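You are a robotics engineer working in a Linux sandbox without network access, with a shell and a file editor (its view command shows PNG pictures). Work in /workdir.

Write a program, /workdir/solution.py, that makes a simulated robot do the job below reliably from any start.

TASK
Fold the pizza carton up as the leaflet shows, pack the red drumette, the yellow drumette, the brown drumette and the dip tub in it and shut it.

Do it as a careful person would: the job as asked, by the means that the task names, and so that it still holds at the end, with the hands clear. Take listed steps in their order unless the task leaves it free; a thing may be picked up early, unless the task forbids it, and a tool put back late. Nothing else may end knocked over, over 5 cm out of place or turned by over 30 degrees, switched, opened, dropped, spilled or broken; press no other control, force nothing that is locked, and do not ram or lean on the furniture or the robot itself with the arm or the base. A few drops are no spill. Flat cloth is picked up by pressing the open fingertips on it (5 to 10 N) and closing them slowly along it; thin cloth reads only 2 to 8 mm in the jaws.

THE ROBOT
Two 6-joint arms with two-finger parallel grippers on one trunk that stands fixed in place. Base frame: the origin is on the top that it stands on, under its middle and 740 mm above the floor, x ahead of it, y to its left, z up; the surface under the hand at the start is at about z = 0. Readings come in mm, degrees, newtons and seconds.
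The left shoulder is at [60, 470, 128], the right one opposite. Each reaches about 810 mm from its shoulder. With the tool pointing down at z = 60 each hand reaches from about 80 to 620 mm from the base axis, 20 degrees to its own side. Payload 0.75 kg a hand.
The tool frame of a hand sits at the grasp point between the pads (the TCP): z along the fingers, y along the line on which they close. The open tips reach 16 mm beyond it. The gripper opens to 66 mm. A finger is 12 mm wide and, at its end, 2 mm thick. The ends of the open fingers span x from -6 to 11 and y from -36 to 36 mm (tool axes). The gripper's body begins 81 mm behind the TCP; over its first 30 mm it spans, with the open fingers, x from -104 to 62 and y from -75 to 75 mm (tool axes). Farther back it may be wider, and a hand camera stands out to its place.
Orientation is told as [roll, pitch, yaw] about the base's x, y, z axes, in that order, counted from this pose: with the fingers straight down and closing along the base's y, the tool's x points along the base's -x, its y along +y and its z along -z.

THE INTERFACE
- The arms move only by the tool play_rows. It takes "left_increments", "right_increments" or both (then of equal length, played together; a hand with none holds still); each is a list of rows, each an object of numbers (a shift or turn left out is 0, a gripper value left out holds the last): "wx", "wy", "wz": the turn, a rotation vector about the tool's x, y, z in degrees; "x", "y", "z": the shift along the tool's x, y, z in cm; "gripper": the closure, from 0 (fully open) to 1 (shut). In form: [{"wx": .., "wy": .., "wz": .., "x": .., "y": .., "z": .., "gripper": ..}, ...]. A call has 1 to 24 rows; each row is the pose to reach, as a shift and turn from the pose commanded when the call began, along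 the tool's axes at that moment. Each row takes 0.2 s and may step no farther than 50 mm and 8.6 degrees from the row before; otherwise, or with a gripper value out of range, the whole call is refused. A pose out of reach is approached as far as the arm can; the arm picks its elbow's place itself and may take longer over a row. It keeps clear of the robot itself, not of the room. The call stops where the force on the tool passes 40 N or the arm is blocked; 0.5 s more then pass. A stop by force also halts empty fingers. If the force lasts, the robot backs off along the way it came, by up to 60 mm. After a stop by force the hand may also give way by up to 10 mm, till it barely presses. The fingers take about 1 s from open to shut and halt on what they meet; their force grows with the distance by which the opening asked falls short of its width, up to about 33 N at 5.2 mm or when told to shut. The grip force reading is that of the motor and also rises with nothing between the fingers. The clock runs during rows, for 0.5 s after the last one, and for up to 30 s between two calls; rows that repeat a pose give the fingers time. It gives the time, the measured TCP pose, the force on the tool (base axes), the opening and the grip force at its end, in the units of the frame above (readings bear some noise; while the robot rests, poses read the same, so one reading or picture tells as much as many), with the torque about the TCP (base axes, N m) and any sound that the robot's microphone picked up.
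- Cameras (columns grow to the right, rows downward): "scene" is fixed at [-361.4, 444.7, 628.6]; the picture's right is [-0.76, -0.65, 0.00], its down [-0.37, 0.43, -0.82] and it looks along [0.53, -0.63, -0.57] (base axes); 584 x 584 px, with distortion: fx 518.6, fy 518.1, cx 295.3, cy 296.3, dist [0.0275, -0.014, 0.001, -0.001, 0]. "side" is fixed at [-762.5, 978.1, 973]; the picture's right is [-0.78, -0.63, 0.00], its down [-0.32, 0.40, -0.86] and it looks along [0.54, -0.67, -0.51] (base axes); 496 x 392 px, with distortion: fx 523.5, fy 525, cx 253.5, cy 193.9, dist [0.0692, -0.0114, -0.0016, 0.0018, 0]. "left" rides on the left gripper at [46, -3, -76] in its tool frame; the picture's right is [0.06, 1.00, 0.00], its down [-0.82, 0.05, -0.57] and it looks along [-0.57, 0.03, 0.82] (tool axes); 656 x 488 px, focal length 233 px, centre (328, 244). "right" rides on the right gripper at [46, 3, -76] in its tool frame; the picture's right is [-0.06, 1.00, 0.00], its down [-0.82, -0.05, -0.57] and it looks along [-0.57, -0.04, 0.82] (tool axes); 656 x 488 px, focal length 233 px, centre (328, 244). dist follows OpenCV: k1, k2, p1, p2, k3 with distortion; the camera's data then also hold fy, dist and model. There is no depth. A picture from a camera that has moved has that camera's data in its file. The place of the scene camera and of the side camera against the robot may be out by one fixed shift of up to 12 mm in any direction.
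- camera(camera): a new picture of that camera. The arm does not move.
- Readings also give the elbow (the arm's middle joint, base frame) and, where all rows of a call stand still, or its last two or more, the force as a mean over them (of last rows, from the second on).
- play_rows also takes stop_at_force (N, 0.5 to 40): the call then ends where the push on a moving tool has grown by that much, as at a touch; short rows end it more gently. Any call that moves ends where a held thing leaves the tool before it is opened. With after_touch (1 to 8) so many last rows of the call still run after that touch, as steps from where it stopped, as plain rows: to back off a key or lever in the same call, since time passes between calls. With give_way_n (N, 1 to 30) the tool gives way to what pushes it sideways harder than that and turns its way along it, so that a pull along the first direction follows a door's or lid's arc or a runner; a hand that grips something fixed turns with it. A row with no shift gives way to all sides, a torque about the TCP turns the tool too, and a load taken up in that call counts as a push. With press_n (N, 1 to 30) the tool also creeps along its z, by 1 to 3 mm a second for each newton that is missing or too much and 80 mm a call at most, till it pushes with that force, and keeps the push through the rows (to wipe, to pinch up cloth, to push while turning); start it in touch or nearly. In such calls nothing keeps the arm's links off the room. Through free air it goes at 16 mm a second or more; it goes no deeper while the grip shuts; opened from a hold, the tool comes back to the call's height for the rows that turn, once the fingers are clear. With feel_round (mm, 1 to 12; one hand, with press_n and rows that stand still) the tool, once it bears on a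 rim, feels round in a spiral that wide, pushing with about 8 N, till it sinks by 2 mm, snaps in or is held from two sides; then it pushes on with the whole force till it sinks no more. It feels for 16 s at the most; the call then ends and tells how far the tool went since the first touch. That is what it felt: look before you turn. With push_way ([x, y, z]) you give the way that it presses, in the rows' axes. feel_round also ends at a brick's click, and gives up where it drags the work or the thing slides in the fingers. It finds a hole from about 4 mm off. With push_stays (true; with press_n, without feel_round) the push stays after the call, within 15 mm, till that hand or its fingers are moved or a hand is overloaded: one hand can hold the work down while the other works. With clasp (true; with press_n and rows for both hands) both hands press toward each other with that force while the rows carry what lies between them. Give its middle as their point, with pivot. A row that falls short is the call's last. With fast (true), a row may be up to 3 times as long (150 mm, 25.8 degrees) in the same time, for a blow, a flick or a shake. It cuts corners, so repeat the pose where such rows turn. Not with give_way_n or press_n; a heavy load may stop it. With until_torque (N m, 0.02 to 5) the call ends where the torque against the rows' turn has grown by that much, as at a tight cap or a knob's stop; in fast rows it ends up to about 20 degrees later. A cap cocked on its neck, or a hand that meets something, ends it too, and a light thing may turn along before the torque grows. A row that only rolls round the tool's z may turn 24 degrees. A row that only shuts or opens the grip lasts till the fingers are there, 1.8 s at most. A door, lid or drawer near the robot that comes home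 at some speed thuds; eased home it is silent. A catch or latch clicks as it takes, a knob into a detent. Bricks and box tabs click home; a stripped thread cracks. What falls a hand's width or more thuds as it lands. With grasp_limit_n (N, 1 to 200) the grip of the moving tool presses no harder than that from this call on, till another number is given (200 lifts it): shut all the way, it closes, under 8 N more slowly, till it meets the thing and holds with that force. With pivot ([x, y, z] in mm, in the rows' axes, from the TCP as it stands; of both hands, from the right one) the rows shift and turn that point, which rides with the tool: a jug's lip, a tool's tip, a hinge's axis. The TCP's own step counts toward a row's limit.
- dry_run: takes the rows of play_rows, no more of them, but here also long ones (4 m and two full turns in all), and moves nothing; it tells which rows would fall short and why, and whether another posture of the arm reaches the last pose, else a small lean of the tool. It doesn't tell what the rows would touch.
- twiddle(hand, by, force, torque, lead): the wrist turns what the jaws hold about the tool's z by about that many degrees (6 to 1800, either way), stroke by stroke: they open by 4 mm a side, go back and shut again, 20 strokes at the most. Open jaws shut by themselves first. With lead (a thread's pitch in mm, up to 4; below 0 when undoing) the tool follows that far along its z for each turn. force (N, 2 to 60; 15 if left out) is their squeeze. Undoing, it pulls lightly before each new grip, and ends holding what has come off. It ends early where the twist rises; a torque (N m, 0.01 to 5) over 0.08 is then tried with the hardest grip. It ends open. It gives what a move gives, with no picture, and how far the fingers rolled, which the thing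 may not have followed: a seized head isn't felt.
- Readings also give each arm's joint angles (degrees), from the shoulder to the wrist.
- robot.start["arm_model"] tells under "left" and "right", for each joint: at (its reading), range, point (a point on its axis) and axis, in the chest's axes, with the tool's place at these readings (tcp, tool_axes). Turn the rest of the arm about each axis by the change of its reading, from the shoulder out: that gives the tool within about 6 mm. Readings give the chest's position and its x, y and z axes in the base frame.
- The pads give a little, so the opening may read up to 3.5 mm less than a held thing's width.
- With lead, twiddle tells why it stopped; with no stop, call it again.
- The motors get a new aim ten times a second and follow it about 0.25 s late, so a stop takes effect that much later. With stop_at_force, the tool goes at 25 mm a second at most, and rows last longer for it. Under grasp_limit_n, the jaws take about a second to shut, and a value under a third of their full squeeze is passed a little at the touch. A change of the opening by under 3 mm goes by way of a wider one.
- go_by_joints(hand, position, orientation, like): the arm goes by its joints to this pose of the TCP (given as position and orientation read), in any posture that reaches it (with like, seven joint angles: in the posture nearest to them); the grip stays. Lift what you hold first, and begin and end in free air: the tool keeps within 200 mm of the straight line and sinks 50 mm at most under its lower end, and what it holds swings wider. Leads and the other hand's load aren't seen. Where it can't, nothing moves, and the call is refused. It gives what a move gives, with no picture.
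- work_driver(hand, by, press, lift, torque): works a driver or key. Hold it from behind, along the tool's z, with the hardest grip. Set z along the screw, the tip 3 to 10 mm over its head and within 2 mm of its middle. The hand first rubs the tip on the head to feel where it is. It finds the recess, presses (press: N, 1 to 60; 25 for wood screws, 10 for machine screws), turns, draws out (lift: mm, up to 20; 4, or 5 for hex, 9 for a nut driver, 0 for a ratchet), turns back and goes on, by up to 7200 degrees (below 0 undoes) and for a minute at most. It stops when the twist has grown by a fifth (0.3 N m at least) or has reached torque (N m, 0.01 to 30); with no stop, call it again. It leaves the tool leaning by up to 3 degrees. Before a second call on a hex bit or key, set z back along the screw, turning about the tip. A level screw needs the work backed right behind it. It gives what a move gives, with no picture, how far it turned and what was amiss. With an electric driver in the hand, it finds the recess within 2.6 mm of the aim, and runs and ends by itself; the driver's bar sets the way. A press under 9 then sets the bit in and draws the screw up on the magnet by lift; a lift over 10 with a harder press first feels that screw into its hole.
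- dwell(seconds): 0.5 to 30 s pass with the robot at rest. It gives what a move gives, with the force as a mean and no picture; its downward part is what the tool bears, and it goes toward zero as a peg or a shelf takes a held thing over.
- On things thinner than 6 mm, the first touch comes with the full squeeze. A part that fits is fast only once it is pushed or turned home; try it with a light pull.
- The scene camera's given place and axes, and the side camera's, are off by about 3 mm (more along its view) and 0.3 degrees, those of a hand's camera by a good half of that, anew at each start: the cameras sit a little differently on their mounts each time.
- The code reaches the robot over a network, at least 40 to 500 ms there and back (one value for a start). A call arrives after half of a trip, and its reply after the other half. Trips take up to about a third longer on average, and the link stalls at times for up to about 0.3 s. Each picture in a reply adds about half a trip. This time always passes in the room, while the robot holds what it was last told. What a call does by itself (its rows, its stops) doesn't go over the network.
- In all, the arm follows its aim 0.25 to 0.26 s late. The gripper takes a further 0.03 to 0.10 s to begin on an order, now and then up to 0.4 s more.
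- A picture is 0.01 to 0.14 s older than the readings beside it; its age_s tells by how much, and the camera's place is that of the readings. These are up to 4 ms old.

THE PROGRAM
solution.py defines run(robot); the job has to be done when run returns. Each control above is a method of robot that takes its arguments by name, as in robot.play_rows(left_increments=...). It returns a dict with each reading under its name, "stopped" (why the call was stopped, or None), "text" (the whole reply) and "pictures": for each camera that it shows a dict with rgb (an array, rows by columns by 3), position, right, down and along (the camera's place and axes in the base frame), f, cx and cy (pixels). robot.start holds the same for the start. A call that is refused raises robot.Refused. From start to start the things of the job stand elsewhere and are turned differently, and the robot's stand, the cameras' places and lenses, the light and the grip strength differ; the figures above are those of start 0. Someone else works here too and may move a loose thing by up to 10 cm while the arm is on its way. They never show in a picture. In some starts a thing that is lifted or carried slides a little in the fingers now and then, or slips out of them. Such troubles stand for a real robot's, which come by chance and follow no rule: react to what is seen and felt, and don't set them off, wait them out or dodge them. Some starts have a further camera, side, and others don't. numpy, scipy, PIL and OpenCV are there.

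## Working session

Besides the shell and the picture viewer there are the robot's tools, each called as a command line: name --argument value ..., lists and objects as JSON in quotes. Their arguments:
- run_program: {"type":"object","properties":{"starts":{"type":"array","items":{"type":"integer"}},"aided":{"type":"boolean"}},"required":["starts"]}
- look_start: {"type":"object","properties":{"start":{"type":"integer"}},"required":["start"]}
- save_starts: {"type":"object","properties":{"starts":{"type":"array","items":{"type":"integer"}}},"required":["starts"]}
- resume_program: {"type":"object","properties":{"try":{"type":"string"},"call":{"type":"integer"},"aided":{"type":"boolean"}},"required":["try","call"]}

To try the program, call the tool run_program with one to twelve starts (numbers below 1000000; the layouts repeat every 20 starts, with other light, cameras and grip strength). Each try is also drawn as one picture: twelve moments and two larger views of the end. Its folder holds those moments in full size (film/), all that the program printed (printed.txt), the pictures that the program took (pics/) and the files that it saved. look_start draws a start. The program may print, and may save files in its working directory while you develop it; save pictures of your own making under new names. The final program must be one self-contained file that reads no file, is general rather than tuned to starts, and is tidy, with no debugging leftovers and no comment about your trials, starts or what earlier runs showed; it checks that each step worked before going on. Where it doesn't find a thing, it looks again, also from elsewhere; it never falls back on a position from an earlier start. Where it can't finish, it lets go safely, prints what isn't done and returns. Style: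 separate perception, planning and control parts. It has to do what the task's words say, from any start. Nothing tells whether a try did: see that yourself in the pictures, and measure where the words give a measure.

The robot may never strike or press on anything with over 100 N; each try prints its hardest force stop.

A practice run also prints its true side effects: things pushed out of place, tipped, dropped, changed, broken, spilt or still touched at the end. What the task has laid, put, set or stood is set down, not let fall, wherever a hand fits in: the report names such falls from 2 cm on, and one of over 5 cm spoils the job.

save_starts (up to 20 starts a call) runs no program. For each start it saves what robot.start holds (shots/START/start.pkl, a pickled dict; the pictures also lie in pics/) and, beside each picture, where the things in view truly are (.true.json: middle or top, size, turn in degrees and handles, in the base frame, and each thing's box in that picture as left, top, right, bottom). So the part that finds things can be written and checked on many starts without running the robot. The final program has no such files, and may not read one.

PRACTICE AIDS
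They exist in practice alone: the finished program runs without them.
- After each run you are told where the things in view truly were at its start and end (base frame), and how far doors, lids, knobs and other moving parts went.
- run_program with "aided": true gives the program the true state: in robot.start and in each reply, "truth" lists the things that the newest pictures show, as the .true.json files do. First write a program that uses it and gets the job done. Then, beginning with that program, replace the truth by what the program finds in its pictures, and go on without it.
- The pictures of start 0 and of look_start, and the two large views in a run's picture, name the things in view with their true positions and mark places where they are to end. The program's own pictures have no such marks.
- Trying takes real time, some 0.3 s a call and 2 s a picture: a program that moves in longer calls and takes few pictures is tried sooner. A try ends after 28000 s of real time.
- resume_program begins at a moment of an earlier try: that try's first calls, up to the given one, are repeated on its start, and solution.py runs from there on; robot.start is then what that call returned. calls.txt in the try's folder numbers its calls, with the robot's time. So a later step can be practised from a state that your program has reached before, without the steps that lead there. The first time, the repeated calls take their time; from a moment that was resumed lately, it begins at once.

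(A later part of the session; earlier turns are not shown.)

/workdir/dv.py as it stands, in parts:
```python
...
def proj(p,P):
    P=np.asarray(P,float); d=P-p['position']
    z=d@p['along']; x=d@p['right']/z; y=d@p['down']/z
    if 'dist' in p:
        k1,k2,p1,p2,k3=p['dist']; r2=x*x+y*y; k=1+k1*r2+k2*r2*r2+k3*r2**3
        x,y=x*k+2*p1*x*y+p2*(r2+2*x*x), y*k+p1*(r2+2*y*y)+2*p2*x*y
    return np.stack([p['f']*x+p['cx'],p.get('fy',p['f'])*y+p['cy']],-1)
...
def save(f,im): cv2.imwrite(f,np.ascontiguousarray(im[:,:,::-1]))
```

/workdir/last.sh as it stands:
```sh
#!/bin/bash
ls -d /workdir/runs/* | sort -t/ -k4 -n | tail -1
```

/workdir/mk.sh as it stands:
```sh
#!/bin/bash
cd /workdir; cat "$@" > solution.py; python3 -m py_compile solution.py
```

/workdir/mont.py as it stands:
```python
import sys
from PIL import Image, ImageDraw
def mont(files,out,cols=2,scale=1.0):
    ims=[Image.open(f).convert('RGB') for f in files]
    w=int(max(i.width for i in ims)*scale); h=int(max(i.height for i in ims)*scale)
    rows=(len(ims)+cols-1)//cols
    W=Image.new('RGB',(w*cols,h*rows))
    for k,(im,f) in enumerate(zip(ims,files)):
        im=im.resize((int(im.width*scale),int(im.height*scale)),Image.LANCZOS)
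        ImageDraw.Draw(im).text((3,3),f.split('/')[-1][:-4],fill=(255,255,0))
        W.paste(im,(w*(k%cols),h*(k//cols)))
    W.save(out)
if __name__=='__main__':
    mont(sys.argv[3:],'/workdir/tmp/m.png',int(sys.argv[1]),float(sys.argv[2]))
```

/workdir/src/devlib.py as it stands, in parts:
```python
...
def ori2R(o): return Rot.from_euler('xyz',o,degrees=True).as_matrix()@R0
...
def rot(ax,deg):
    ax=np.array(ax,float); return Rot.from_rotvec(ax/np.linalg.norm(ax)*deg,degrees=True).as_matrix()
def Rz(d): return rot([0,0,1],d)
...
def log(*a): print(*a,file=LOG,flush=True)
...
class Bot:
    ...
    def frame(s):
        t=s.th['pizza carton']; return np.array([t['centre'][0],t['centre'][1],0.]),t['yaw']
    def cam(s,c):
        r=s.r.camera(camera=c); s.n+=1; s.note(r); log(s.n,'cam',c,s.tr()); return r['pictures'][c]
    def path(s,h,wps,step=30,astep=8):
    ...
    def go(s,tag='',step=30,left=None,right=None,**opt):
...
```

```bash
cd /workdir && d=$(./last.sh); cat $d/log.txt | sed 's/ r\[[^]]*\]//; s/ [RL][FB]E[0-9]\b//g' | cut -c1-160;  python3 mont.py 3 0.6 $(ls $d/pics/*.png | tail -6)
```

```text
1 above R[-72.8 -180.8 148.9] e[4.8 -4.4 -1.1] F[2.8 -4.1 -0.4] o66.1 C[32, -186, 2] y175 t0  
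2 cam right C[32, -186, 2] y175 t0 
3 down R[-89.0 -173.5 17.9] e[1.5 3.8 12.0] F[0.9 -7.4 28.8] o65.3 C[28, -185, 19] y175 t6 RS-14  
4 cam right C[28, -185, 18] y175 t6 RS-14 
5 p-15 w52 R[-91.4 -173.3 17.9] e[-7.6 4.6 10.2] F[-9.5 -1.6 25.7] o55.3 C[29, -185, 10] y175 t2 RS-18  
6 p-10 w52 R[-89.7 -173.0 18.1] e[-6.8 4.9 7.9] F[-8.3 -0.8 20.2] o55.3 C[30, -185, 6] y175 t1 RS-13  
7 p-5 w52 R[-87.7 -173.0 18.8] e[-5.8 5.0 6.1] F[-7.9 2.4 18.0] o54.4 C[30, -185, 4] y174 t1 RS-8  
8 p0 w52 R[-85.0 -173.0 19.0] e[-4.4 5.2 4.0] F[-7.5 4.5 13.5] o53.1 C[30, -185, 2] y174 t0 RS-1  
9 p5 w48 R[-80.3 -173.0 21.1] e[-3.2 5.5 4.1] F[-8.4 3.3 11.8] o47.2 C[30, -185, 2] y174 t0  
10 p10 w48 R[-77.7 -173.0 22.8] e[-2.3 5.6 3.9] F[-5.7 5.2 13.1] o47.1 C[30, -185, 2] y174 t0  
11 p15 w48 R[-75.3 -173.2 24.6] e[-1.7 5.6 3.9] F[-3.7 3.4 14.1] o47.2 C[30, -185, 2] y174 t0  
12 p20 w48 R[-72.4 -173.5 26.0] e[-0.7 5.4 3.8] F[-2.1 2.2 13.7] o47.2 C[30, -185, 2] y174 t0  
13 cam right C[30, -185, 2] y174 t0 
14 p20 w66 R[-77.2 -173.4 29.4] e[2.9 4.8 4.1] F[0.5 3.0 12.9] o65.0 C[34, -186, 2] y174 t0  
15 p20 w66 R[-77.3 -173.4 29.5] e[2.8 4.8 4.2] F[0.1 2.0 10.9] o65.3 C[34, -186, 2] y174 t0  
16 p0 w66 R[-85.3 -175.2 18.5] e[2.2 2.3 3.5] F[-1.3 -1.6 8.1] o65.3 C[36, -188, 2] y174 t0  
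17 p0 w50 R[-83.0 -175.1 18.4] e[-3.4 3.1 3.4] F[-8.4 1.7 15.8] o53.1 C[37, -188, 2] y174 t0  
18 p0 w40 R[-78.0 -173.9 19.0] e[-6.4 5.0 4.0] F[-8.0 2.2 15.5] o41.7 C[42, -187, 2] y174 t0  
19 p0 w30 R[-71.5 -174.0 18.8] e[-4.9 5.4 3.8] F[-8.2 4.0 13.5] o30.5 C[49, -188, 2] y174 t0  
20 cam right C[49, -188, 2] y174 t0 
21 p0 w66 R[-83.8 -176.2 18.3] e[3.7 1.3 3.3] F[-1.3 -2.3 11.3] o65.4 C[44, -189, 2] y174 t0  
22 p0 w20 R[-65.4 -175.4 19.0] e[-3.8 4.4 4.0] F[-6.9 3.7 15.7] o20.8 C[63, -188, 2] y175 t0  
23 p0 w10 R[-62.0 -176.2 19.0] e[-5.3 4.0 4.0] F[-8.4 5.6 14.0] o10.5 C[68, -189, 2] y174 t0  
24 p0 w0 R[-57.1 -175.9 18.9] e[-5.4 4.8 3.9] F[-9.1 3.7 14.4] o0.0 C[73, -189, 2] y174 t0  
25 cam right C[73, -189, 2] y174 t0 
26 p0 w66 R[-73.7 -175.2 19.3] e[13.8 2.3 4.3] F[-2.0 1.7 3.9] o43.9 C[38, -185, 2] y175 t0 RS-2  {'stopped': 'stopped in row 4 (right hand): the force on the t
time_s: 32.1

27 p0 w66 R[-82.2 -176.6 18.5] e[5.3 0.9 3.5] F[4.0 -3.0 4.4] o65.9 C[36, -186, 2] y176 t0  {'stops so far': '1, the hardest at 40 N'}
28 wait R[-83.5 -176.5 18.6] e[4.0 1.0 3.6] F[3.0 -2.7 3.2] o65.9 C[34, -186, 2] y176 t0  {'stops so far': '1, the hardest at 40 N'}
29 wait R[-84.0 -176.4 18.6] e[3.5 1.1 3.6] F[3.4 -1.8 5.1] o65.9 C[34, -186, 2] y176 t0  {'stops so far': '1, the hardest at 40 N'}
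30 cam scene C[34, -186, 2] y176 t0 
```

View /workdir/tmp/m.png

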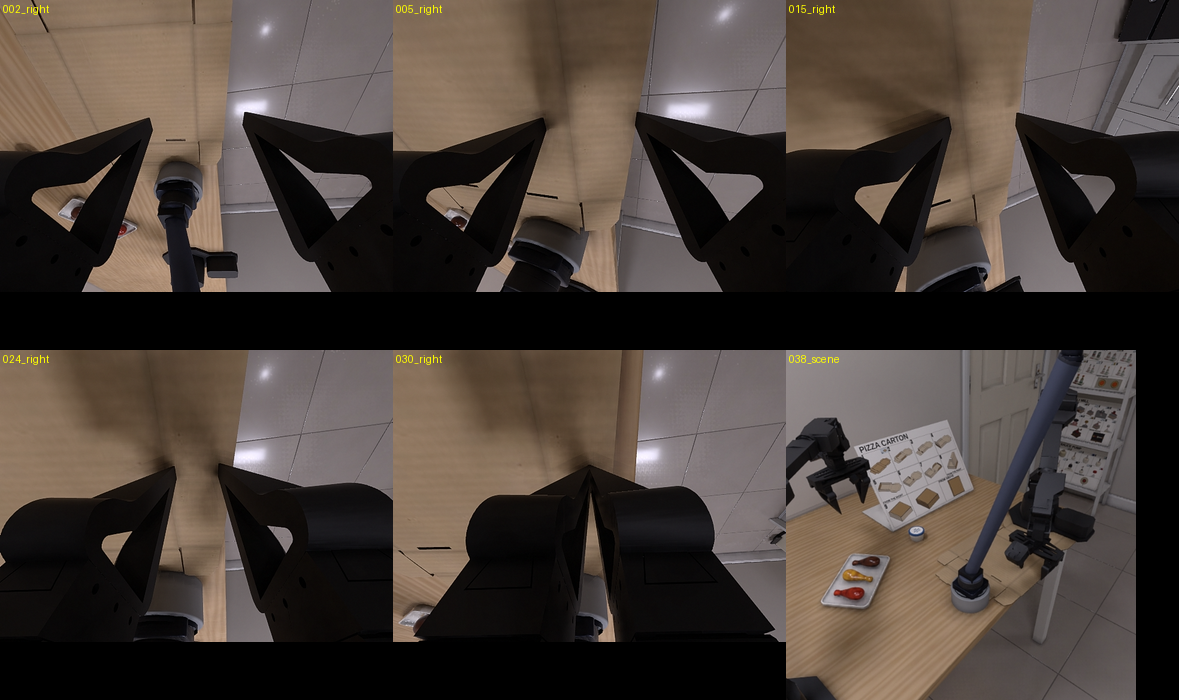

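```bash
cd /workdir
cat > exp/cal.py <<'EOF'
import pickle
def run(robot):
    b=Bot(robot); c,yaw=b.frame()
    rng=np.random.default_rng(1); D=[]
    def shot(h):
        p=b.cam(h); D.append((h,p,{k:v for k,v in b.last.items() if k not in('pictures','text')}))
    b.go('',right=[([220,-230,260],None,0)])
    n=0
    while n<16:
        p=c+[rng.uniform(-60,90),rng.uniform(-40,110),rng.uniform(50,170)]
        if np.hypot(p[0],p[1])<170 or np.hypot(p[0]-60,p[1]+470)<260: continue
        R=Rz(rng.uniform(-100,130))@ori2R([rng.uniform(-20,20),rng.uniform(-10,25),0])
        b.go('',right=[(p,R,0)]); shot('right'); n+=1
    b.go('',right=[([200,-330,300],ori2R([0,0,0]),0)])
    b.go('',left=[([220,0,220],None,0)])
    for i in range(10):
        p=np.array([rng.uniform(170,230),rng.uniform(-130,-40),rng.uniform(70,150)])
        R=rot([1,0,0],-rng.uniform(10,35))@Rz(rng.uniform(-180,-30))@ori2R([0,0,0])
        b.go('',left=[(p,R,0)]); shot('left')
    pickle.dump((robot.start,D),open('cal.pkl','wb'))
EOF
./mk.sh src/devlib.py exp/cal.py
```

```text
(no output)
```

run_program --starts '[17,3]' --aided true

```text
start 17: the program ran to its end; ended at 80 s after 55 calls; force stops 0; side effects: none; picture: runs/010_start17/film.png
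truly, at the start (base frame, mm): pizza carton middle [142.0, -191.0, 2.0], turned -159.0 degrees; red drumette middle [309.0, 193.0, 18.0], turned -4.0 degrees; pizza carton inside top [143.0, -193.0, 3.0], turned -159.0 degrees; yellow drumette middle [309.0, 130.0, 19.0], turned 178.0 degrees; brown drumette middle [310.0, 70.0, 18.0], turned 4.0 degrees; dip tub middle [354.0, -98.0, 17.0], turned -83.0 degrees; leaflet middle [525.0, -262.0, 133.0], turned -99.0 degrees; oblong dish middle [310.0, 131.0, 6.0], turned 0.0 degrees; pizza carton left back ear middle [289.0, -254.0, 2.0], turned to 0.0 degrees (shut 90.0, open 0.0); pizza carton left side middle [251.0, -150.0, 2.0], turned to 0.0 degrees (shut 90.0, open 0.0); pizza carton left lid wing middle [319.0, -359.0, 2.0], turned to 0.0 degrees (shut 90.0, open 0.0); pizza carton left front ear middle [211.0, -45.0, 2.0], turned to -0.0 degrees (shut 90.0, open 0.0); pizza carton back wall middle [181.0, -295.0, 2.0], turned to -0.0 degrees (shut 90.0, open 0.0); pizza carton lid middle [219.0, -394.0, 2.0], turned to 0.0 degrees (shut 90.0, open 0.0); pizza carton inner wall middle [84.0, -37.0, 2.0], turned to 0.0 degrees (shut 90.0, open 0.0); pizza carton wall top middle [94.0, -62.0, 2.0], turned to -0.0 degrees (shut 90.0, open 0.0)
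truly, at the end (base frame, mm): pizza carton middle [142.0, -191.0, 2.0], turned -159.0 degrees; red drumette middle [309.0, 193.0, 18.0], turned -4.0 degrees; pizza carton inside top [143.0, -193.0, 3.0], turned -159.0 degrees; yellow drumette middle [309.0, 130.0, 19.0], turned 178.0 degrees; brown drumette middle [310.0, 70.0, 18.0], turned 4.0 degrees; dip tub middle [354.0, -98.0, 17.0], turned -83.0 degrees; pizza carton left front ear middle [211.0, -45.0, 2.0], turned to -0.0 degrees (shut 90.0, open 0.0); pizza carton left side middle [251.0, -150.0, 2.0], turned to 0.0 degrees (shut 90.0, open 0.0); pizza carton back wall middle [181.0, -295.0, 2.0], turned to -0.0 degrees (shut 90.0, open 0.0); pizza carton right back ear middle [73.0, -335.0, 2.0], turned to 0.0 degrees (shut 90.0, open 0.0); pizza carton right side middle [34.0, -232.0, 2.0], turned to 0.0 degrees (shut 90.0, open 0.0); pizza carton front wall middle [103.0, -88.0, 2.0], turned to -0.0 degrees (shut 90.0, open 0.0); pizza carton wall top middle [94.0, -62.0, 2.0], turned to -0.0 degrees (shut 90.0, open 0.0); pizza carton lid middle [219.0, -394.0, 2.0], turned to 0.0 degrees (shut 90.0, open 0.0); pizza carton right lid wing middle [121.0, -434.0, 2.0], turned to 0.0 degrees (shut 90.0, open 0.0); pizza carton inner wall middle [84.0, -37.0, 2.0], turned to 0.0 degrees (shut 90.0, open 0.0)
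truly, parts that move: pizza carton left back ear turns from 90 (shut) to 0 (open) degrees: 0 at the start, 0 to 0 on the way, 0 at the end; pizza carton left side turns from 90 (shut) to 0 (open) degrees: 0 at the start, 0 to 0 on the way, 0 at the end; pizza carton left lid wing turns from 90 (shut) to 0 (open) degrees: 0 at the start, 0 to 0 on the way, 0 at the end; pizza carton left front ear turns from 90 (shut) to 0 (open) degrees: -0 at the start, -0 to -0 on the way, -0 at the end; pizza carton back wall turns from 90 (shut) to 0 (open) degrees: -0 at the start, -0 to -0 on the way, -0 at the end; pizza carton lid turns from 90 (shut) to 0 (open) degrees: 0 at the start, 0 to 0 on the way, 0 at the end; pizza carton inner wall turns from 90 (shut) to 0 (open) degrees: 0 at the start, 0 to 0 on the way, 0 at the end; pizza carton wall top turns from 90 (shut) to 0 (open) degrees: -0 at the start, -0 to -0 on the way, -0 at the end

start 3: the program ran to its end; ended at 71 s after 55 calls; force stops 0; side effects: none; picture: runs/010_start3/film.png
truly, at the start (base frame, mm): pizza carton middle [135.0, -239.0, 2.0], turned 179.0 degrees; red drumette middle [171.0, 93.0, 18.0], turned 101.0 degrees; pizza carton inside top [135.0, -241.0, 3.0], turned 179.0 degrees; yellow drumette middle [231.0, 108.0, 19.0], turned -77.0 degrees; brown drumette middle [290.0, 124.0, 18.0], turned 109.0 degrees; dip tub middle [333.0, -114.0, 17.0], turned -118.0 degrees; oblong dish middle [231.0, 108.0, 6.0], turned 105.0 degrees; pizza carton left front ear middle [252.0, -128.0, 2.0], turned to -0.0 degrees (shut 90.0, open 0.0); pizza carton inner wall middle [137.0, -74.0, 2.0], turned to 0.0 degrees (shut 90.0, open 0.0); pizza carton wall top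 middle [136.0, -101.0, 2.0], turned to -0.0 degrees (shut 90.0, open 0.0); pizza carton front wall middle [136.0, -129.0, 2.0], turned to -0.0 degrees (shut 90.0, open 0.0); pizza carton left side middle [251.0, -240.0, 2.0], turned to 0.0 degrees (shut 90.0, open 0.0); leaflet middle [551.0, -169.0, 133.0], turned -110.0 degrees; pizza carton left back ear middle [249.0, -351.0, 2.0], turned to 0.0 degrees (shut 90.0, open 0.0); pizza carton right front ear middle [21.0, -126.0, 2.0], turned to -0.0 degrees (shut 90.0, open 0.0); pizza carton back wall middle [134.0, -350.0, 2.0], turned to -0.0 degrees (shut 90.0, open 0.0)
truly, at the end (base frame, mm): pizza carton middle [125.0, -286.0, 2.0], turned -166.0 degrees; red drumette middle [171.0, 93.0, 18.0], turned 101.0 degrees; pizza carton inside top [126.0, -288.0, 3.0], turned -166.0 degrees; yellow drumette middle [231.0, 108.0, 19.0], turned -77.0 degrees; brown drumette middle [290.0, 124.0, 18.0], turned 109.0 degrees; dip tub middle [333.0, -114.0, 17.0], turned -118.0 degrees; pizza carton left front ear middle [209.0, -148.0, 2.0], turned to 0.0 degrees (shut 90.0, open 0.0); pizza carton inner wall middle [84.0, -126.0, 2.0], turned to -0.0 degrees (shut 90.0, open 0.0); pizza carton wall top middle [91.0, -152.0, 2.0], turned to 0.7 degrees (shut 90.0, open 0.0); pizza carton front wall middle [98.0, -179.0, 2.0], turned to 0.0 degrees (shut 90.0, open 0.0); pizza carton right front ear middle [-15.0, -206.0, 2.0], turned to -0.0 degrees (shut 90.0, open 0.0); oblong dish middle [231.0, 108.0, 6.0], turned 105.0 degrees; pizza carton right side middle [13.0, -315.0, 2.0], turned to 0.1 degrees (shut 90.0, open 0.0); pizza carton left side middle [237.0, -257.0, 2.0], turned to 0.0 degrees (shut 90.0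, open 0.0); pizza carton back wall middle [153.0, -393.0, 2.0], turned to -0.0 degrees (shut 90.0, open 0.0); pizza carton right back ear middle [41.0, -422.0, 2.0], turned to 0.0 degrees (shut 90.0, open 0.0)
truly, parts that move: pizza carton left front ear turns from 90 (shut) to 0 (open) degrees: -0 at the start, -0 to -0 on the way, 0 at the end; pizza carton inner wall turns from 90 (shut) to 0 (open) degrees: 0 at the start, 0 to 0 on the way, -0 at the end; pizza carton wall top turns from 90 (shut) to 0 (open) degrees: -0 at the start, -0 to 0.7 on the way, 0.7 at the end; pizza carton front wall turns from 90 (shut) to 0 (open) degrees: -0 at the start, -0 to 0.3 on the way, 0 at the end; pizza carton left side turns from 90 (shut) to 0 (open) degrees: 0 at the start, 0 to 0 on the way, 0 at the end; pizza carton left back ear turns from 90 (shut) to 0 (open) degrees: 0 at the start, 0 to 0.2 on the way, 0.2 at the end; pizza carton right front ear turns from 90 (shut) to 0 (open) degrees: -0 at the start, -0 to -0 on the way, -0 at the end; pizza carton back wall turns from 90 (shut) to 0 (open) degrees: -0 at the start, -0 to -0 on the way, -0 at the end
```

```bash
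cd /workdir && ls runs; d=$(./last.sh); grep -c stopped $d/log.txt; grep -c reach $d/log.txt; python3 mont.py 5 0.45 $(ls $d/pics/*.png | tail -25)
```

```text
002_start0
003_start17
004_start17
005_start17
006_start17
007_start17
008_start0
009_start0
010_start17
010_start3
0
8
```

View /workdir/tmp/m.png

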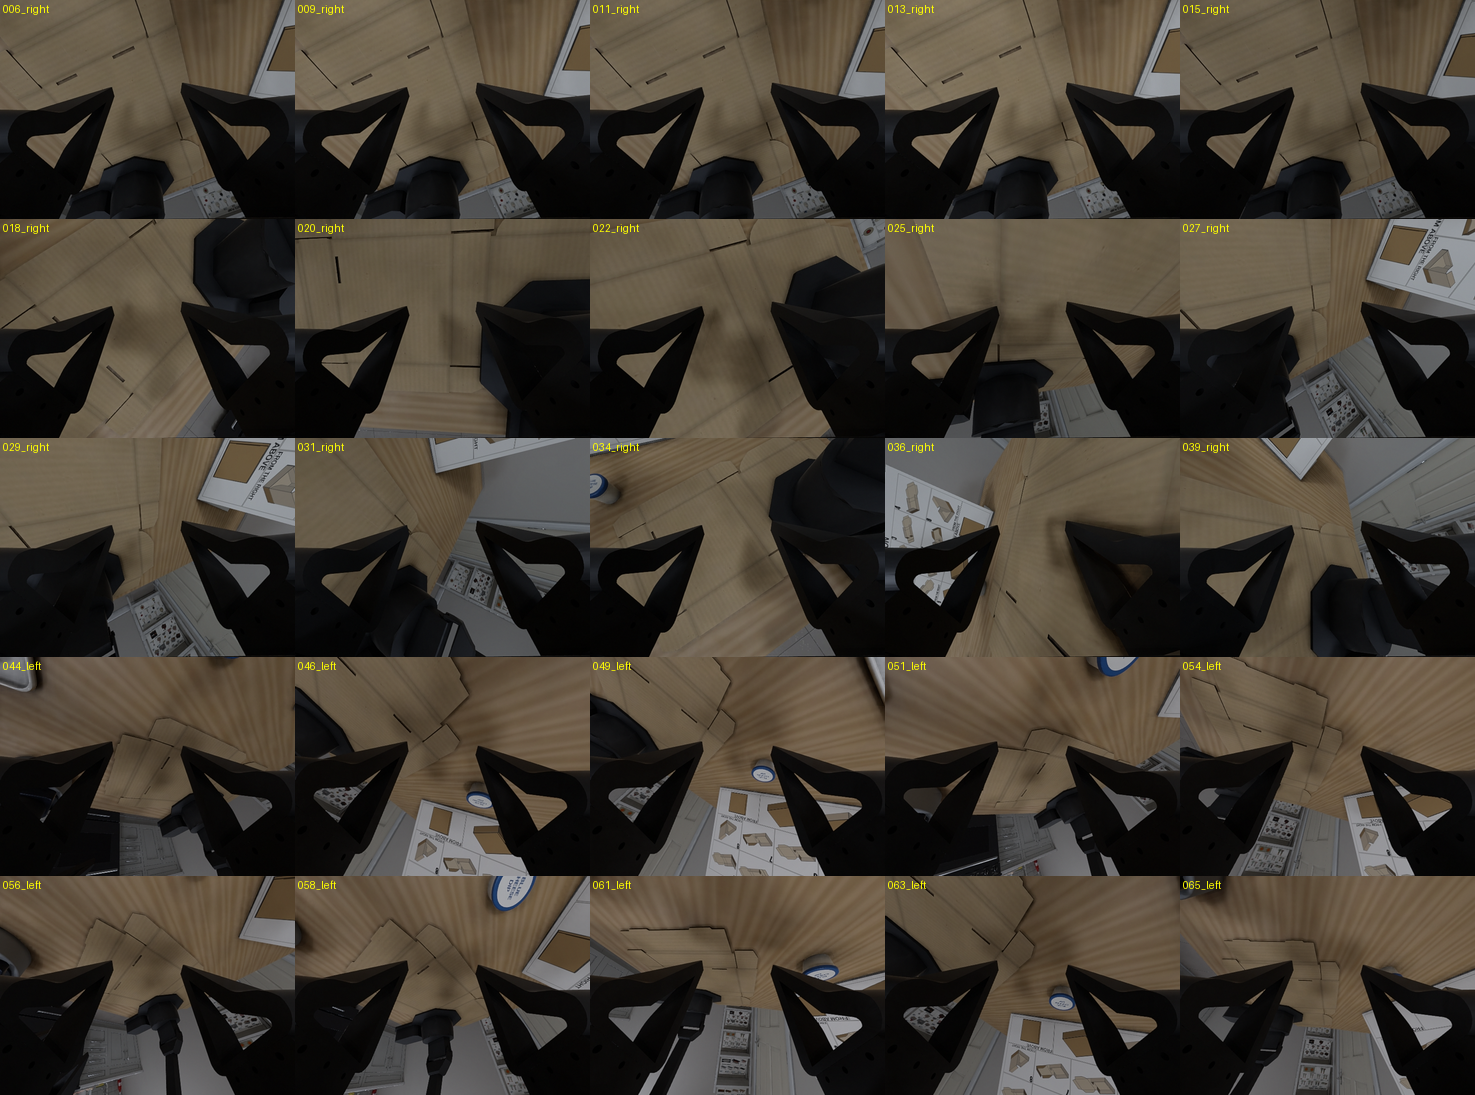

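```bash
cd /workdir && grep -m3 -B1 -A2 reach runs/010_start3/log.txt | cut -c1-520; grep -c reach runs/010_start17/log.txt
cat > src/vis0.py <<'EOF'
import numpy as np, cv2
from scipy.spatial.transform import Rotation as Rot
CARD=3.0
def mirror(pts): return [(-x,y) for x,y in pts]
def _panels():
    P={}
    def add(n,parent,hinge,axis,poly): P[n]=dict(parent=parent,hinge=np.array([*hinge,CARD/2]),axis=np.array(axis,float),poly=np.array(poly,float))
    def rect(x,y0,y1): return [(-x,y0),(x,y0),(x,y1),(-x,y1)]
    add('base',None,(0,0),(1,0,0),rect(91.5,-86.5,86.5))
    for s,k in((1,'R'),(-1,'L')):
        m=(lambda p:p) if s>0 else mirror
        add(k+'S','base',(s*91.5,0),(0,-s,0),m([(91.5,-83.2),(139.5,-83.2),(139.5,83.2),(91.5,83.2)]))
        add(k+'FE',k+'S',(0,-83.2),(-1,0,0),m([(94.5,-83.2),(138.5,-83.2),(138.5,-121),(129,-142),(94.5,-142)]))
        add(k+'BE',k+'S',(0,83.2),(1,0,0),m([(94.5,83.2),(138.5,83.2),(138.5,119),(129,138.5),(94.5,138.5)]))
    add('FW','base',(0,-86.5),(-1,0,0),rect(91.5,-134.5,-86.5))
    add('WT','FW',(0,-134.5),(-1,0,0),rect(88,-141.2,-134.5))
    add('IW','WT',(0,-141.2),(-1,0,0),rect(88,-186.5,-141.2))
    add('BW','base',(0,86.5),(1,0,0),rect(91.5,86.5,134.5))
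    add('LID','BW',(0,134.5),(1,0,0),rect(86.5,134.5,298.3))
    add('FL','LID',(0,298.3),(1,0,0),[(-82,298.3),(82,298.3),(71,336),(-71,336)])
    for s,k in((1,'R'),(-1,'L')):
        m=(lambda p:p) if s>0 else mirror
        add(k+'W','LID',(s*86.5,0),(0,-s,0),m([(86.5,141),(98,146),(112,162),(124,186),(124,278),(86.5,294)]))
    return P
PANELS=_panels()
EOF
cat > tmp/t1.py <<'EOF'
import sys; sys.path.insert(0,'/workdir')
from dv import *
exec(open('/workdir/src/vis0.py').read())
st,D=pickle.load(open('/workdir/runs/010_start17/cal.pkl','rb'))
ims=[]
for h,p,r in [D[i] for i in (0,3,5,8,17,20)]:
    g=cv2.cvtColor(p['rgb'],cv2.COLOR_RGB2GRAY).astype(np.float32)
    f=cv2.GaussianBlur(p['rgb'].astype(np.float32),(0,0),1.0)+2
    L=np.log(f)
    c1=L[...,1]-0.5*(L[...,0]+L[...,2]); c2=L[...,0]-L[...,1]
    ims.append(np.hstack([p['rgb'],np.repeat(np.clip(128+(c2-np.median(c2[:200]))*1500,0,255).astype(np.uint8)[...,None],3,2),np.repeat(np.clip(128+((L[...,1]-L[...,2])-np.median((L[...,1]-L[...,2])[:200]))*1000,0,255).astype(np.uint8)[...,None],3,2)])[:300])
save('/workdir/tmp/a.png',cv2.resize(np.vstack(ims),None,fx=.6,fy=.6,interpolation=cv2.INTER_AREA))
EOF
python3 tmp/t1.py
```

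```text
3 cam right C[135, -239, 2] y179 t0 
4  R[193.2 -207.4 107.4] e[-6.0 10.2 -8.6] r[1.4 0.7 -15.7] F[2.0 3.7 0.5] o66.1 C[135, -239, 2] y179 t0  {'right hand out of reach, approached as far as the arm can': 'row 18 (row 18: joint 6 at its end (1 is at the shoulder); short by 7.0 mm and 8.0 degrees)'}
5 cam right C[135, -239, 2] y179 t0 
6  R[193.2 -207.7 107.3] e[68.7 -47.0 20.9] r[22.7 -18.1 -114.9] F[1.2 3.8 -0.5] o66.1 C[135, -239, 2] y179 t0  {'right hand out of reach, approached as far as the arm can': 'row 1 (row 1: joint 6 at its end (1 is at the shoulder); short by 7.0 mm and 8.0 degrees)'}
7 cam right C[135, -239, 2] y179 t0 
8  R[192.3 -207.1 107.2] e[75.2 -0.9 -60.5] r[-0.5 -1.5 129.8] F[1.5 3.0 0.8] o66.1 C[135, -239, 2] y179 t0  {'right hand out of reach, approached as far as the arm can': 'row 1 (row 1: joint 6 at its end (1 is at the shoulder); short by 5.0 mm and 7.0 degrees)'}
9 cam right C[135, -239, 2] y179 t0 
10  R[191.0 -206.5 107.1] e[-0.5 -19.5 -53.0] r[2.6 -8.9 -18.9] F[0.4 2.6 -0.3] o66.1 C[135, -239, 2] y179 t0  {'right hand out of reach, approached as far as the arm can': 'row 1 (row 1: joint 6 at its end (1 is at the shoulder); short by 2.0 mm and 7.0 degrees)'}
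7
```

View /workdir/tmp/a.png

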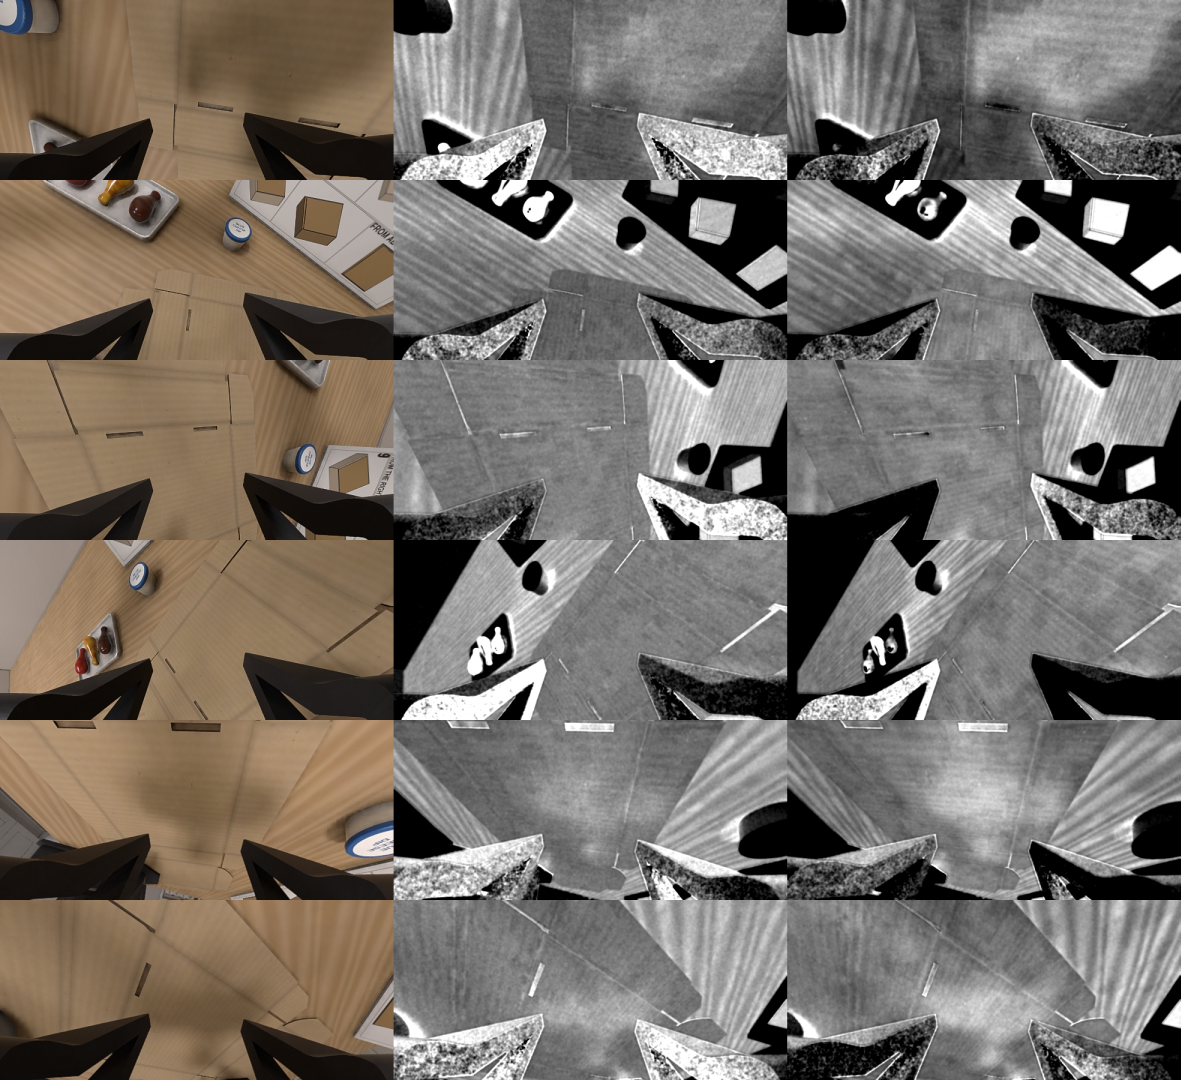

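```bash
cd /workdir && cat > src/vis1.py <<'EOF'
def panel_frames(angles):
    """4x4 place of every panel (flat-blank coordinates -> carton frame)."""
    F={}
    for n,p in PANELS.items():
        if p['parent'] is None: F[n]=np.eye(4); continue
        T=np.eye(4); a=np.radians(angles.get(n,0.))
        if a:
            k=p['axis']; K=np.array([[0,-k[2],k[1]],[k[2],0,-k[0]],[-k[1],k[0],0]])
            T[:3,:3]=np.eye(3)+np.sin(a)*K+(1-np.cos(a))*K@K; T[:3,3]=p['hinge']-T[:3,:3]@p['hinge']
        F[n]=F[p['parent']]@T
    return F
def _marks():
    M=[]
    def line(panel,kind,a,b,inward=None):
        a,b=np.array(a,float),np.array(b,float); n=max(1,round(np.linalg.norm(b-a)/24))
        for i in range(n): M.append((panel,kind,a+(b-a)*i/n,a+(b-a)*(i+1)/n))
    def rim(panel,pts):
        c=PANELS[panel]['poly'].mean(0)
        for a,b in zip(pts[:-1],pts[1:]):
            d=np.subtract(b,a); e=c-a
            line(panel,'rim',*((a,b) if d[0]*e[1]-d[1]*e[0]>0 else (b,a)))
    for s,k in((1,'R'),(-1,'L')):
        m=(lambda p:p) if s>0 else mirror
        line('base','crease',(s*91.5,-78),(s*91.5,78))
        line(k+'S','crease',(s*97,-83.2),(s*136,-83.2)); line(k+'S','crease',(s*97,83.2),(s*136,83.2))
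        line('LID','crease',(s*86.5,148),(s*86.5,290))
        line('base','slot',(s*34,-79.3),(s*67,-79.3))
        line('FW','slit',(s*93,-88),(s*93,-133)); line('BW','slit',(s*93,88),(s*93,133))
        rim(k+'S',m([(139.5,-82),(139.5,82)]))
        rim(k+'FE',m([(138.5,-85),(138.5,-121),(129,-142),(96,-142)]))
        rim(k+'BE',m([(138.5,85),(138.5,119),(129,138.5),(108,138.5)]))
        rim('IW',m([(88,-146),(88,-186.5),(69,-186.5)])); rim('IW',m([(65,-189.5),(34,-189.5)]))
        rim(k+'W',m([(112,162),(124,186),(124,278),(88,293.4)]))
        rim('FL',m([(82,300),(71,336)]))
    rim('IW',[(-30,-186.5),(30,-186.5)]); rim('FL',[(-70,336),(70,336)])
    line('base','crease',(-28,-86.5),(28,-86.5)); line('base','crease',(-88,86.5),(88,86.5))
    line('WT','double',(-85,-137.85),(85,-137.85))
    line('BW','crease',(-84,134.5),(84,134.5)); line('LID','crease',(-80,298.3),(80,298.3))
    return M
MARKS=_marks()
class View:
    def __init__(s,pic):
        s.pic=pic
        f=cv2.GaussianBlur(pic['rgb'].astype(np.float32),(0,0),0.7)+3
        L=np.log(f); s.grey=L.mean(2); s.chroma=(L[...,0]-L[...,1])-0.15*(L[...,1]-L[...,2])
        warm=(L[...,0]-L[...,2]>0.25)&(f[...,0]>40)
        s.level=np.median(s.grey[warm]) if warm.sum()>500 else np.median(s.grey)
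        dark=(s.grey<s.level-0.85).astype(np.uint8)
        dark=cv2.morphologyEx(dark,cv2.MORPH_OPEN,np.ones((9,9),np.uint8))
        s.clear=1-cv2.dilate(dark,np.ones((7,7),np.uint8)).astype(np.float32)
        s.T=np.eye(4); s.T[:3,:3]=np.c_[pic['right'],pic['down'],pic['along']]; s.T[:3,:3]=Rot.from_matrix(s.T[:3,:3]).as_matrix(); s.T[:3,3]=pic['position']
    def pix(s,P):
        p=s.pic; z=np.maximum(P[...,2],5); x=P[...,0]/z; y=P[...,1]/z
        if 'dist' in p:
            k1,k2,p1,p2,k3=p['dist']; r2=np.minimum(x*x+y*y,1.5); k=1+k1*r2+k2*r2*r2+k3*r2**3
            x,y=x*k+2*p1*x*y+p2*(r2+2*x*x), y*k+p1*(r2+2*y*y)+2*p2*x*y
        return np.stack([p['f']*x+p['cx']-0.5,p.get('fy',p['f'])*y+p['cy']-0.5],-1)
def se3(v,about=np.zeros(3)):
    T=np.eye(4); T[:3,:3]=Rot.from_rotvec(v[3:6],degrees=True).as_matrix(); T[:3,3]=v[:3]+about-T[:3,:3]@about; return T
def xf(T,P): return P@T[:3,:3].T+T[:3,3]
from scipy.ndimage import gaussian_filter1d, map_coordinates, maximum_filter1d
def responses(view,A,B,Q,kinds,reach):
    """A,B ends of marks, Q 1 mm inward of the middle (camera frame)."""
    a,b,q=view.pix(A),view.pix(B),view.pix(Q); mid=view.pix((A+B)/2)
    d=b-a; ln=np.linalg.norm(d,axis=1); n=np.c_[-d[:,1],d[:,0]]/np.maximum(ln,1e-6)[:,None]
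    sc=((q-mid)*n).sum(1); n*=np.sign(sc)[:,None]; sc=np.abs(sc)
    pad=14; off=np.arange(-reach-pad,reach+pad+0.01,0.5); t=np.linspace(0.05,0.95,12)
    G=a[:,None,None]+d[:,None,None]*t[None,:,None,None]+n[:,None,None]*off[None,None,:,None]
    N=len(A); gx,gy=[G[...,i].reshape(N*12,-1).astype(np.float32) for i in(0,1)]
    get=lambda im,mode=cv2.BORDER_REPLICATE: cv2.remap(im,gx,gy,cv2.INTER_LINEAR,borderMode=mode).reshape(N,12,-1).mean(1)
    grey,chroma,clear=get(view.grey),get(view.chroma),get(view.clear,cv2.BORDER_CONSTANT)
    R=np.zeros_like(grey); sm=lambda x,sg,o=0: gaussian_filter1d(x,2*sg,order=o,mode='nearest')
    for i,k in enumerate(kinds):
        if k=='rim':
            c=-sm(chroma[i],1.5,1)*2*1.5*2.5/0.035; g=np.abs(sm(grey[i],1.0,1))*2*2.5/0.10
            r=np.tanh(np.maximum(c,0))*(0.7+0.3*np.tanh(g))
        else:
            w={'crease':1.8,'double':4.0,'slit':1.0,'slot':2.0}[k]; sg=np.clip(w*sc[i],1.0,6)
            v=sm(grey[i],sg); sh=int(round(2*2.2*sg)); l=np.roll(v,sh)-v; rr=np.roll(v,-sh)-v
            r=np.tanh(np.maximum(np.minimum(l,rr)*0.6+0.2*(l+rr)*(np.minimum(l,rr)>0),0)/{'crease':0.06,'double':0.05,'slit':0.15,'slot':0.25}[k])
            r*={'crease':0.8,'double':0.6,'slit':1.3,'slot':1.5}[k]
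        R[i]=r
    ok=(-maximum_filter1d(-clear,9,axis=1))>0.9
    R=np.where(ok,R,0)[:,2*pad:-2*pad]; ok=ok[:,2*pad:-2*pad]
    w=np.clip(ln/14,0,1)*(A[:,2]>15)*(B[:,2]>15)*(sc>0.12)
    return mid,n,R*w[:,None],ok*w[:,None]
def align(view,T,sig,about,rng=np.random.default_rng(0),stages=((36,3.0,1500),(14,1.5,300),(6,0.7,0),(4,0.5,0))):
    """T: carton->camera."""
    A=np.array([[*m[2],CARD] for m in MARKS]); B=np.array([[*m[3],CARD] for m in MARKS]); kinds=[m[1] for m in MARKS]
    D=(B-A)/np.linalg.norm(B-A,axis=1)[:,None]; Mid=(A+B)/2; Q=Mid+np.c_[-D[:,1],D[:,0],0*D[:,0]]
    x=np.zeros(6); place=lambda x: se3(x*sig,about)@T
    for reach,blur,nh in stages:
        Tx=place(x)
        mid,n,R,ok=responses(view,xf(Tx,A),xf(Tx,B),xf(Tx,Q),kinds,reach)
        J=np.stack([((view.pix(xf(place(x+0.01*e),Mid))-mid)*n).sum(1)/0.01 for e in np.eye(6)],1)
        use=ok.max(1)>0; J,R,ok=J[use],R[use],ok[use]
        if len(J)<5: return None,0,0,None
        off=np.arange(-reach,reach+0.01,0.5)
        R=R+(ok.max(1,keepdims=True)-ok)*0.15
        H=np.vstack([np.zeros(6),rng.normal(size=(nh,6))*(1 if reach>20 else 0.25)])
        for bl,keep in((blur*2,60),(blur,12),(blur/2,1)):
            Rb=gaussian_filter1d(R,2*bl,axis=1,mode='nearest'); rows=np.arange(len(J))
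            def score(H): return Rb[rows,np.clip(np.rint((H@J.T+reach)*2).astype(int),0,len(off)-1)].sum(1)-0.25*((H+x)**2).sum(1)
            H=H[np.argsort(-score(H))[:keep*2 if keep>1 else 4]]
            for it in range(8):
                e=H@J.T; K=np.exp(-0.5*((off[None,None]-e[...,None])/(bl+0.3))**2)*R[None]**2
                w=K.sum(2); tgt=(K*off).sum(2)/(w+1e-9); w=w/((bl+0.3)*5); w=w/(w+0.1)/(0.5+0.3*bl)**2
                Hs=np.einsum('hn,ni,nj->hij',w,J,J)+np.eye(6)
                H=np.linalg.solve(Hs,((w*tgt)@J-x)[...,None])[...,0]
            o=np.argsort(-score(H))[:keep]; H=H[o]; Hs=Hs[o]; w=w[o]; res=(tgt-H[:1]@J.T)[o]
        x=x+H[0]
    idx=np.clip(np.rint((H[0]@J.T+reach)*2).astype(int),0,len(off)-1)
    seen=ok[rows,idx]; q=(R[rows,idx]*(seen>0)).sum()/max(seen.sum(),1)
    return place(x),q,seen.sum(),dict(cov=np.linalg.inv(Hs[0])*np.outer(sig,sig),x=x,use=np.nonzero(use)[0],res=res[0],w=w[0],J=J)
def draw(view,T,angles={},s=2):
    im=cv2.resize(np.clip(view.pic['rgb']*(150/np.exp(view.level)),0,255).astype(np.uint8),None,fx=s,fy=s,interpolation=cv2.INTER_CUBIC)
    F=panel_frames(angles)
    for n,p in PANELS.items():
        P=np.c_[p['poly'],np.full(len(p['poly']),CARD)]
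        for a,b in zip(P,np.roll(P,1,0)):
            L=xf(T@F[n],np.linspace(a,b,max(2,int(np.linalg.norm(a-b)/4)))); L=L[L[:,2]>10]
            for u,v in (view.pix(L)+0.5)*s-0.5:
                if 0<u<im.shape[1] and 0<v<im.shape[0]: cv2.circle(im,(int(round(u)),int(round(v))),1,(0,0,255),-1)
    return im
EOF
cat > tmp/t2.py <<'EOF'
import sys,time; sys.path.insert(0,'/workdir')
from dv import *
exec(open('/workdir/src/vis0.py').read()); exec(open('/workdir/src/vis1.py').read())
np.set_printoptions(precision=1,suppress=True,linewidth=200)
R0=np.diag([-1.,1.,-1.])
def carton_T(tr):
    th={t['name']:t for t in tr}; t=th['pizza carton']
    nom={'':(0,0),' left side':(-115.6,0),' right side':(115.6,0),' back wall':(0,110.7),' front wall':(0,-110.7),' wall top':(0,-137.9),' inner wall':(0,-165),' lid':(0,216.5),' left front ear':(-115.7,-112.2),' right front ear':(115.7,-112.2),' left back ear':(-115.3,110.7),' right back ear':(115.3,110.7),' left lid wing':(-105,219.9),' right lid wing':(105,219.9)}
    a=np.array([v for k,v in nom.items() if 'pizza carton'+k in th]); b=np.array([th['pizza carton'+k]['centre'][:2] for k in nom if 'pizza carton'+k in th])
    za=(a-a.mean(0))@[1,1j]; zb=(b-b.mean(0))@[1,1j]; ang=np.angle((zb*za.conj()).sum()) if len(a)>2 else np.radians(t['yaw'])
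    T=np.eye(4); T[:3,:3]=Rot.from_rotvec([0,0,ang]).as_matrix(); T[:2,3]=b.mean(0)-T[:2,:2]@a.mean(0); return T
if __name__=='__main__':
  out={}
  for run in ('010_start17','010_start3'):
    st,D=pickle.load(open(f'/workdir/runs/{run}/cal.pkl','rb')); ims=[]; out[run]=[]
    for h,p,r in D:
        if not any(t['name']=='pizza carton' for t in r['truth']): continue
        C=carton_T(r['truth']); v=View(p); t0=time.time()
        tcp=xf(np.linalg.inv(v.T),np.array(r[h+'_position']))
        T,q,n,info=align(v,np.linalg.inv(v.T)@C,np.array([6,6,6,2.5,2.5,2.5]),tcp)
        if T is None: continue
        cam=C@np.linalg.inv(T); E=cam@np.linalg.inv(v.T)
        dp=xf(E,np.array(r[h+'_position']))-r[h+'_position']; dr=Rot.from_matrix(E[:3,:3]).as_rotvec(degrees=True)
        print(h[0],f'q{q:.2f} n{n:.0f}',dp,dr,np.sqrt(np.diag(info['cov'])),np.round(r[h+'_joint angles']).astype(int),f'{time.time()-t0:.1f}s')
        out[run].append((h,r,E,q,n,info,v.T))
        ims.append(draw(v,T)[:560])
    save(f'/workdir/tmp/{run}.png',cv2.resize(np.vstack([np.hstack(ims[i:i+2]) for i in (4,6,18)]),None,fx=.6,fy=.6,interpolation=cv2.INTER_AREA))
  pickle.dump(out,open('/workdir/tmp/cal_out.pkl','wb'))
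EOF
python3 tmp/t2.py
```

```text
Traceback (most recent call last):
  File "/workdir/tmp/t2.py", line 19, in <module>
    tcp=xf(np.linalg.inv(v.T),np.array(r[h+'_position']))
                                       ~^^^^^^^^^^^^^^^
KeyError: 'right_position'
```

View /workdir/tmp/010_start17.png

```text
The path /workdir/tmp/010_start17.png does not exist. Please provide a valid path.
```

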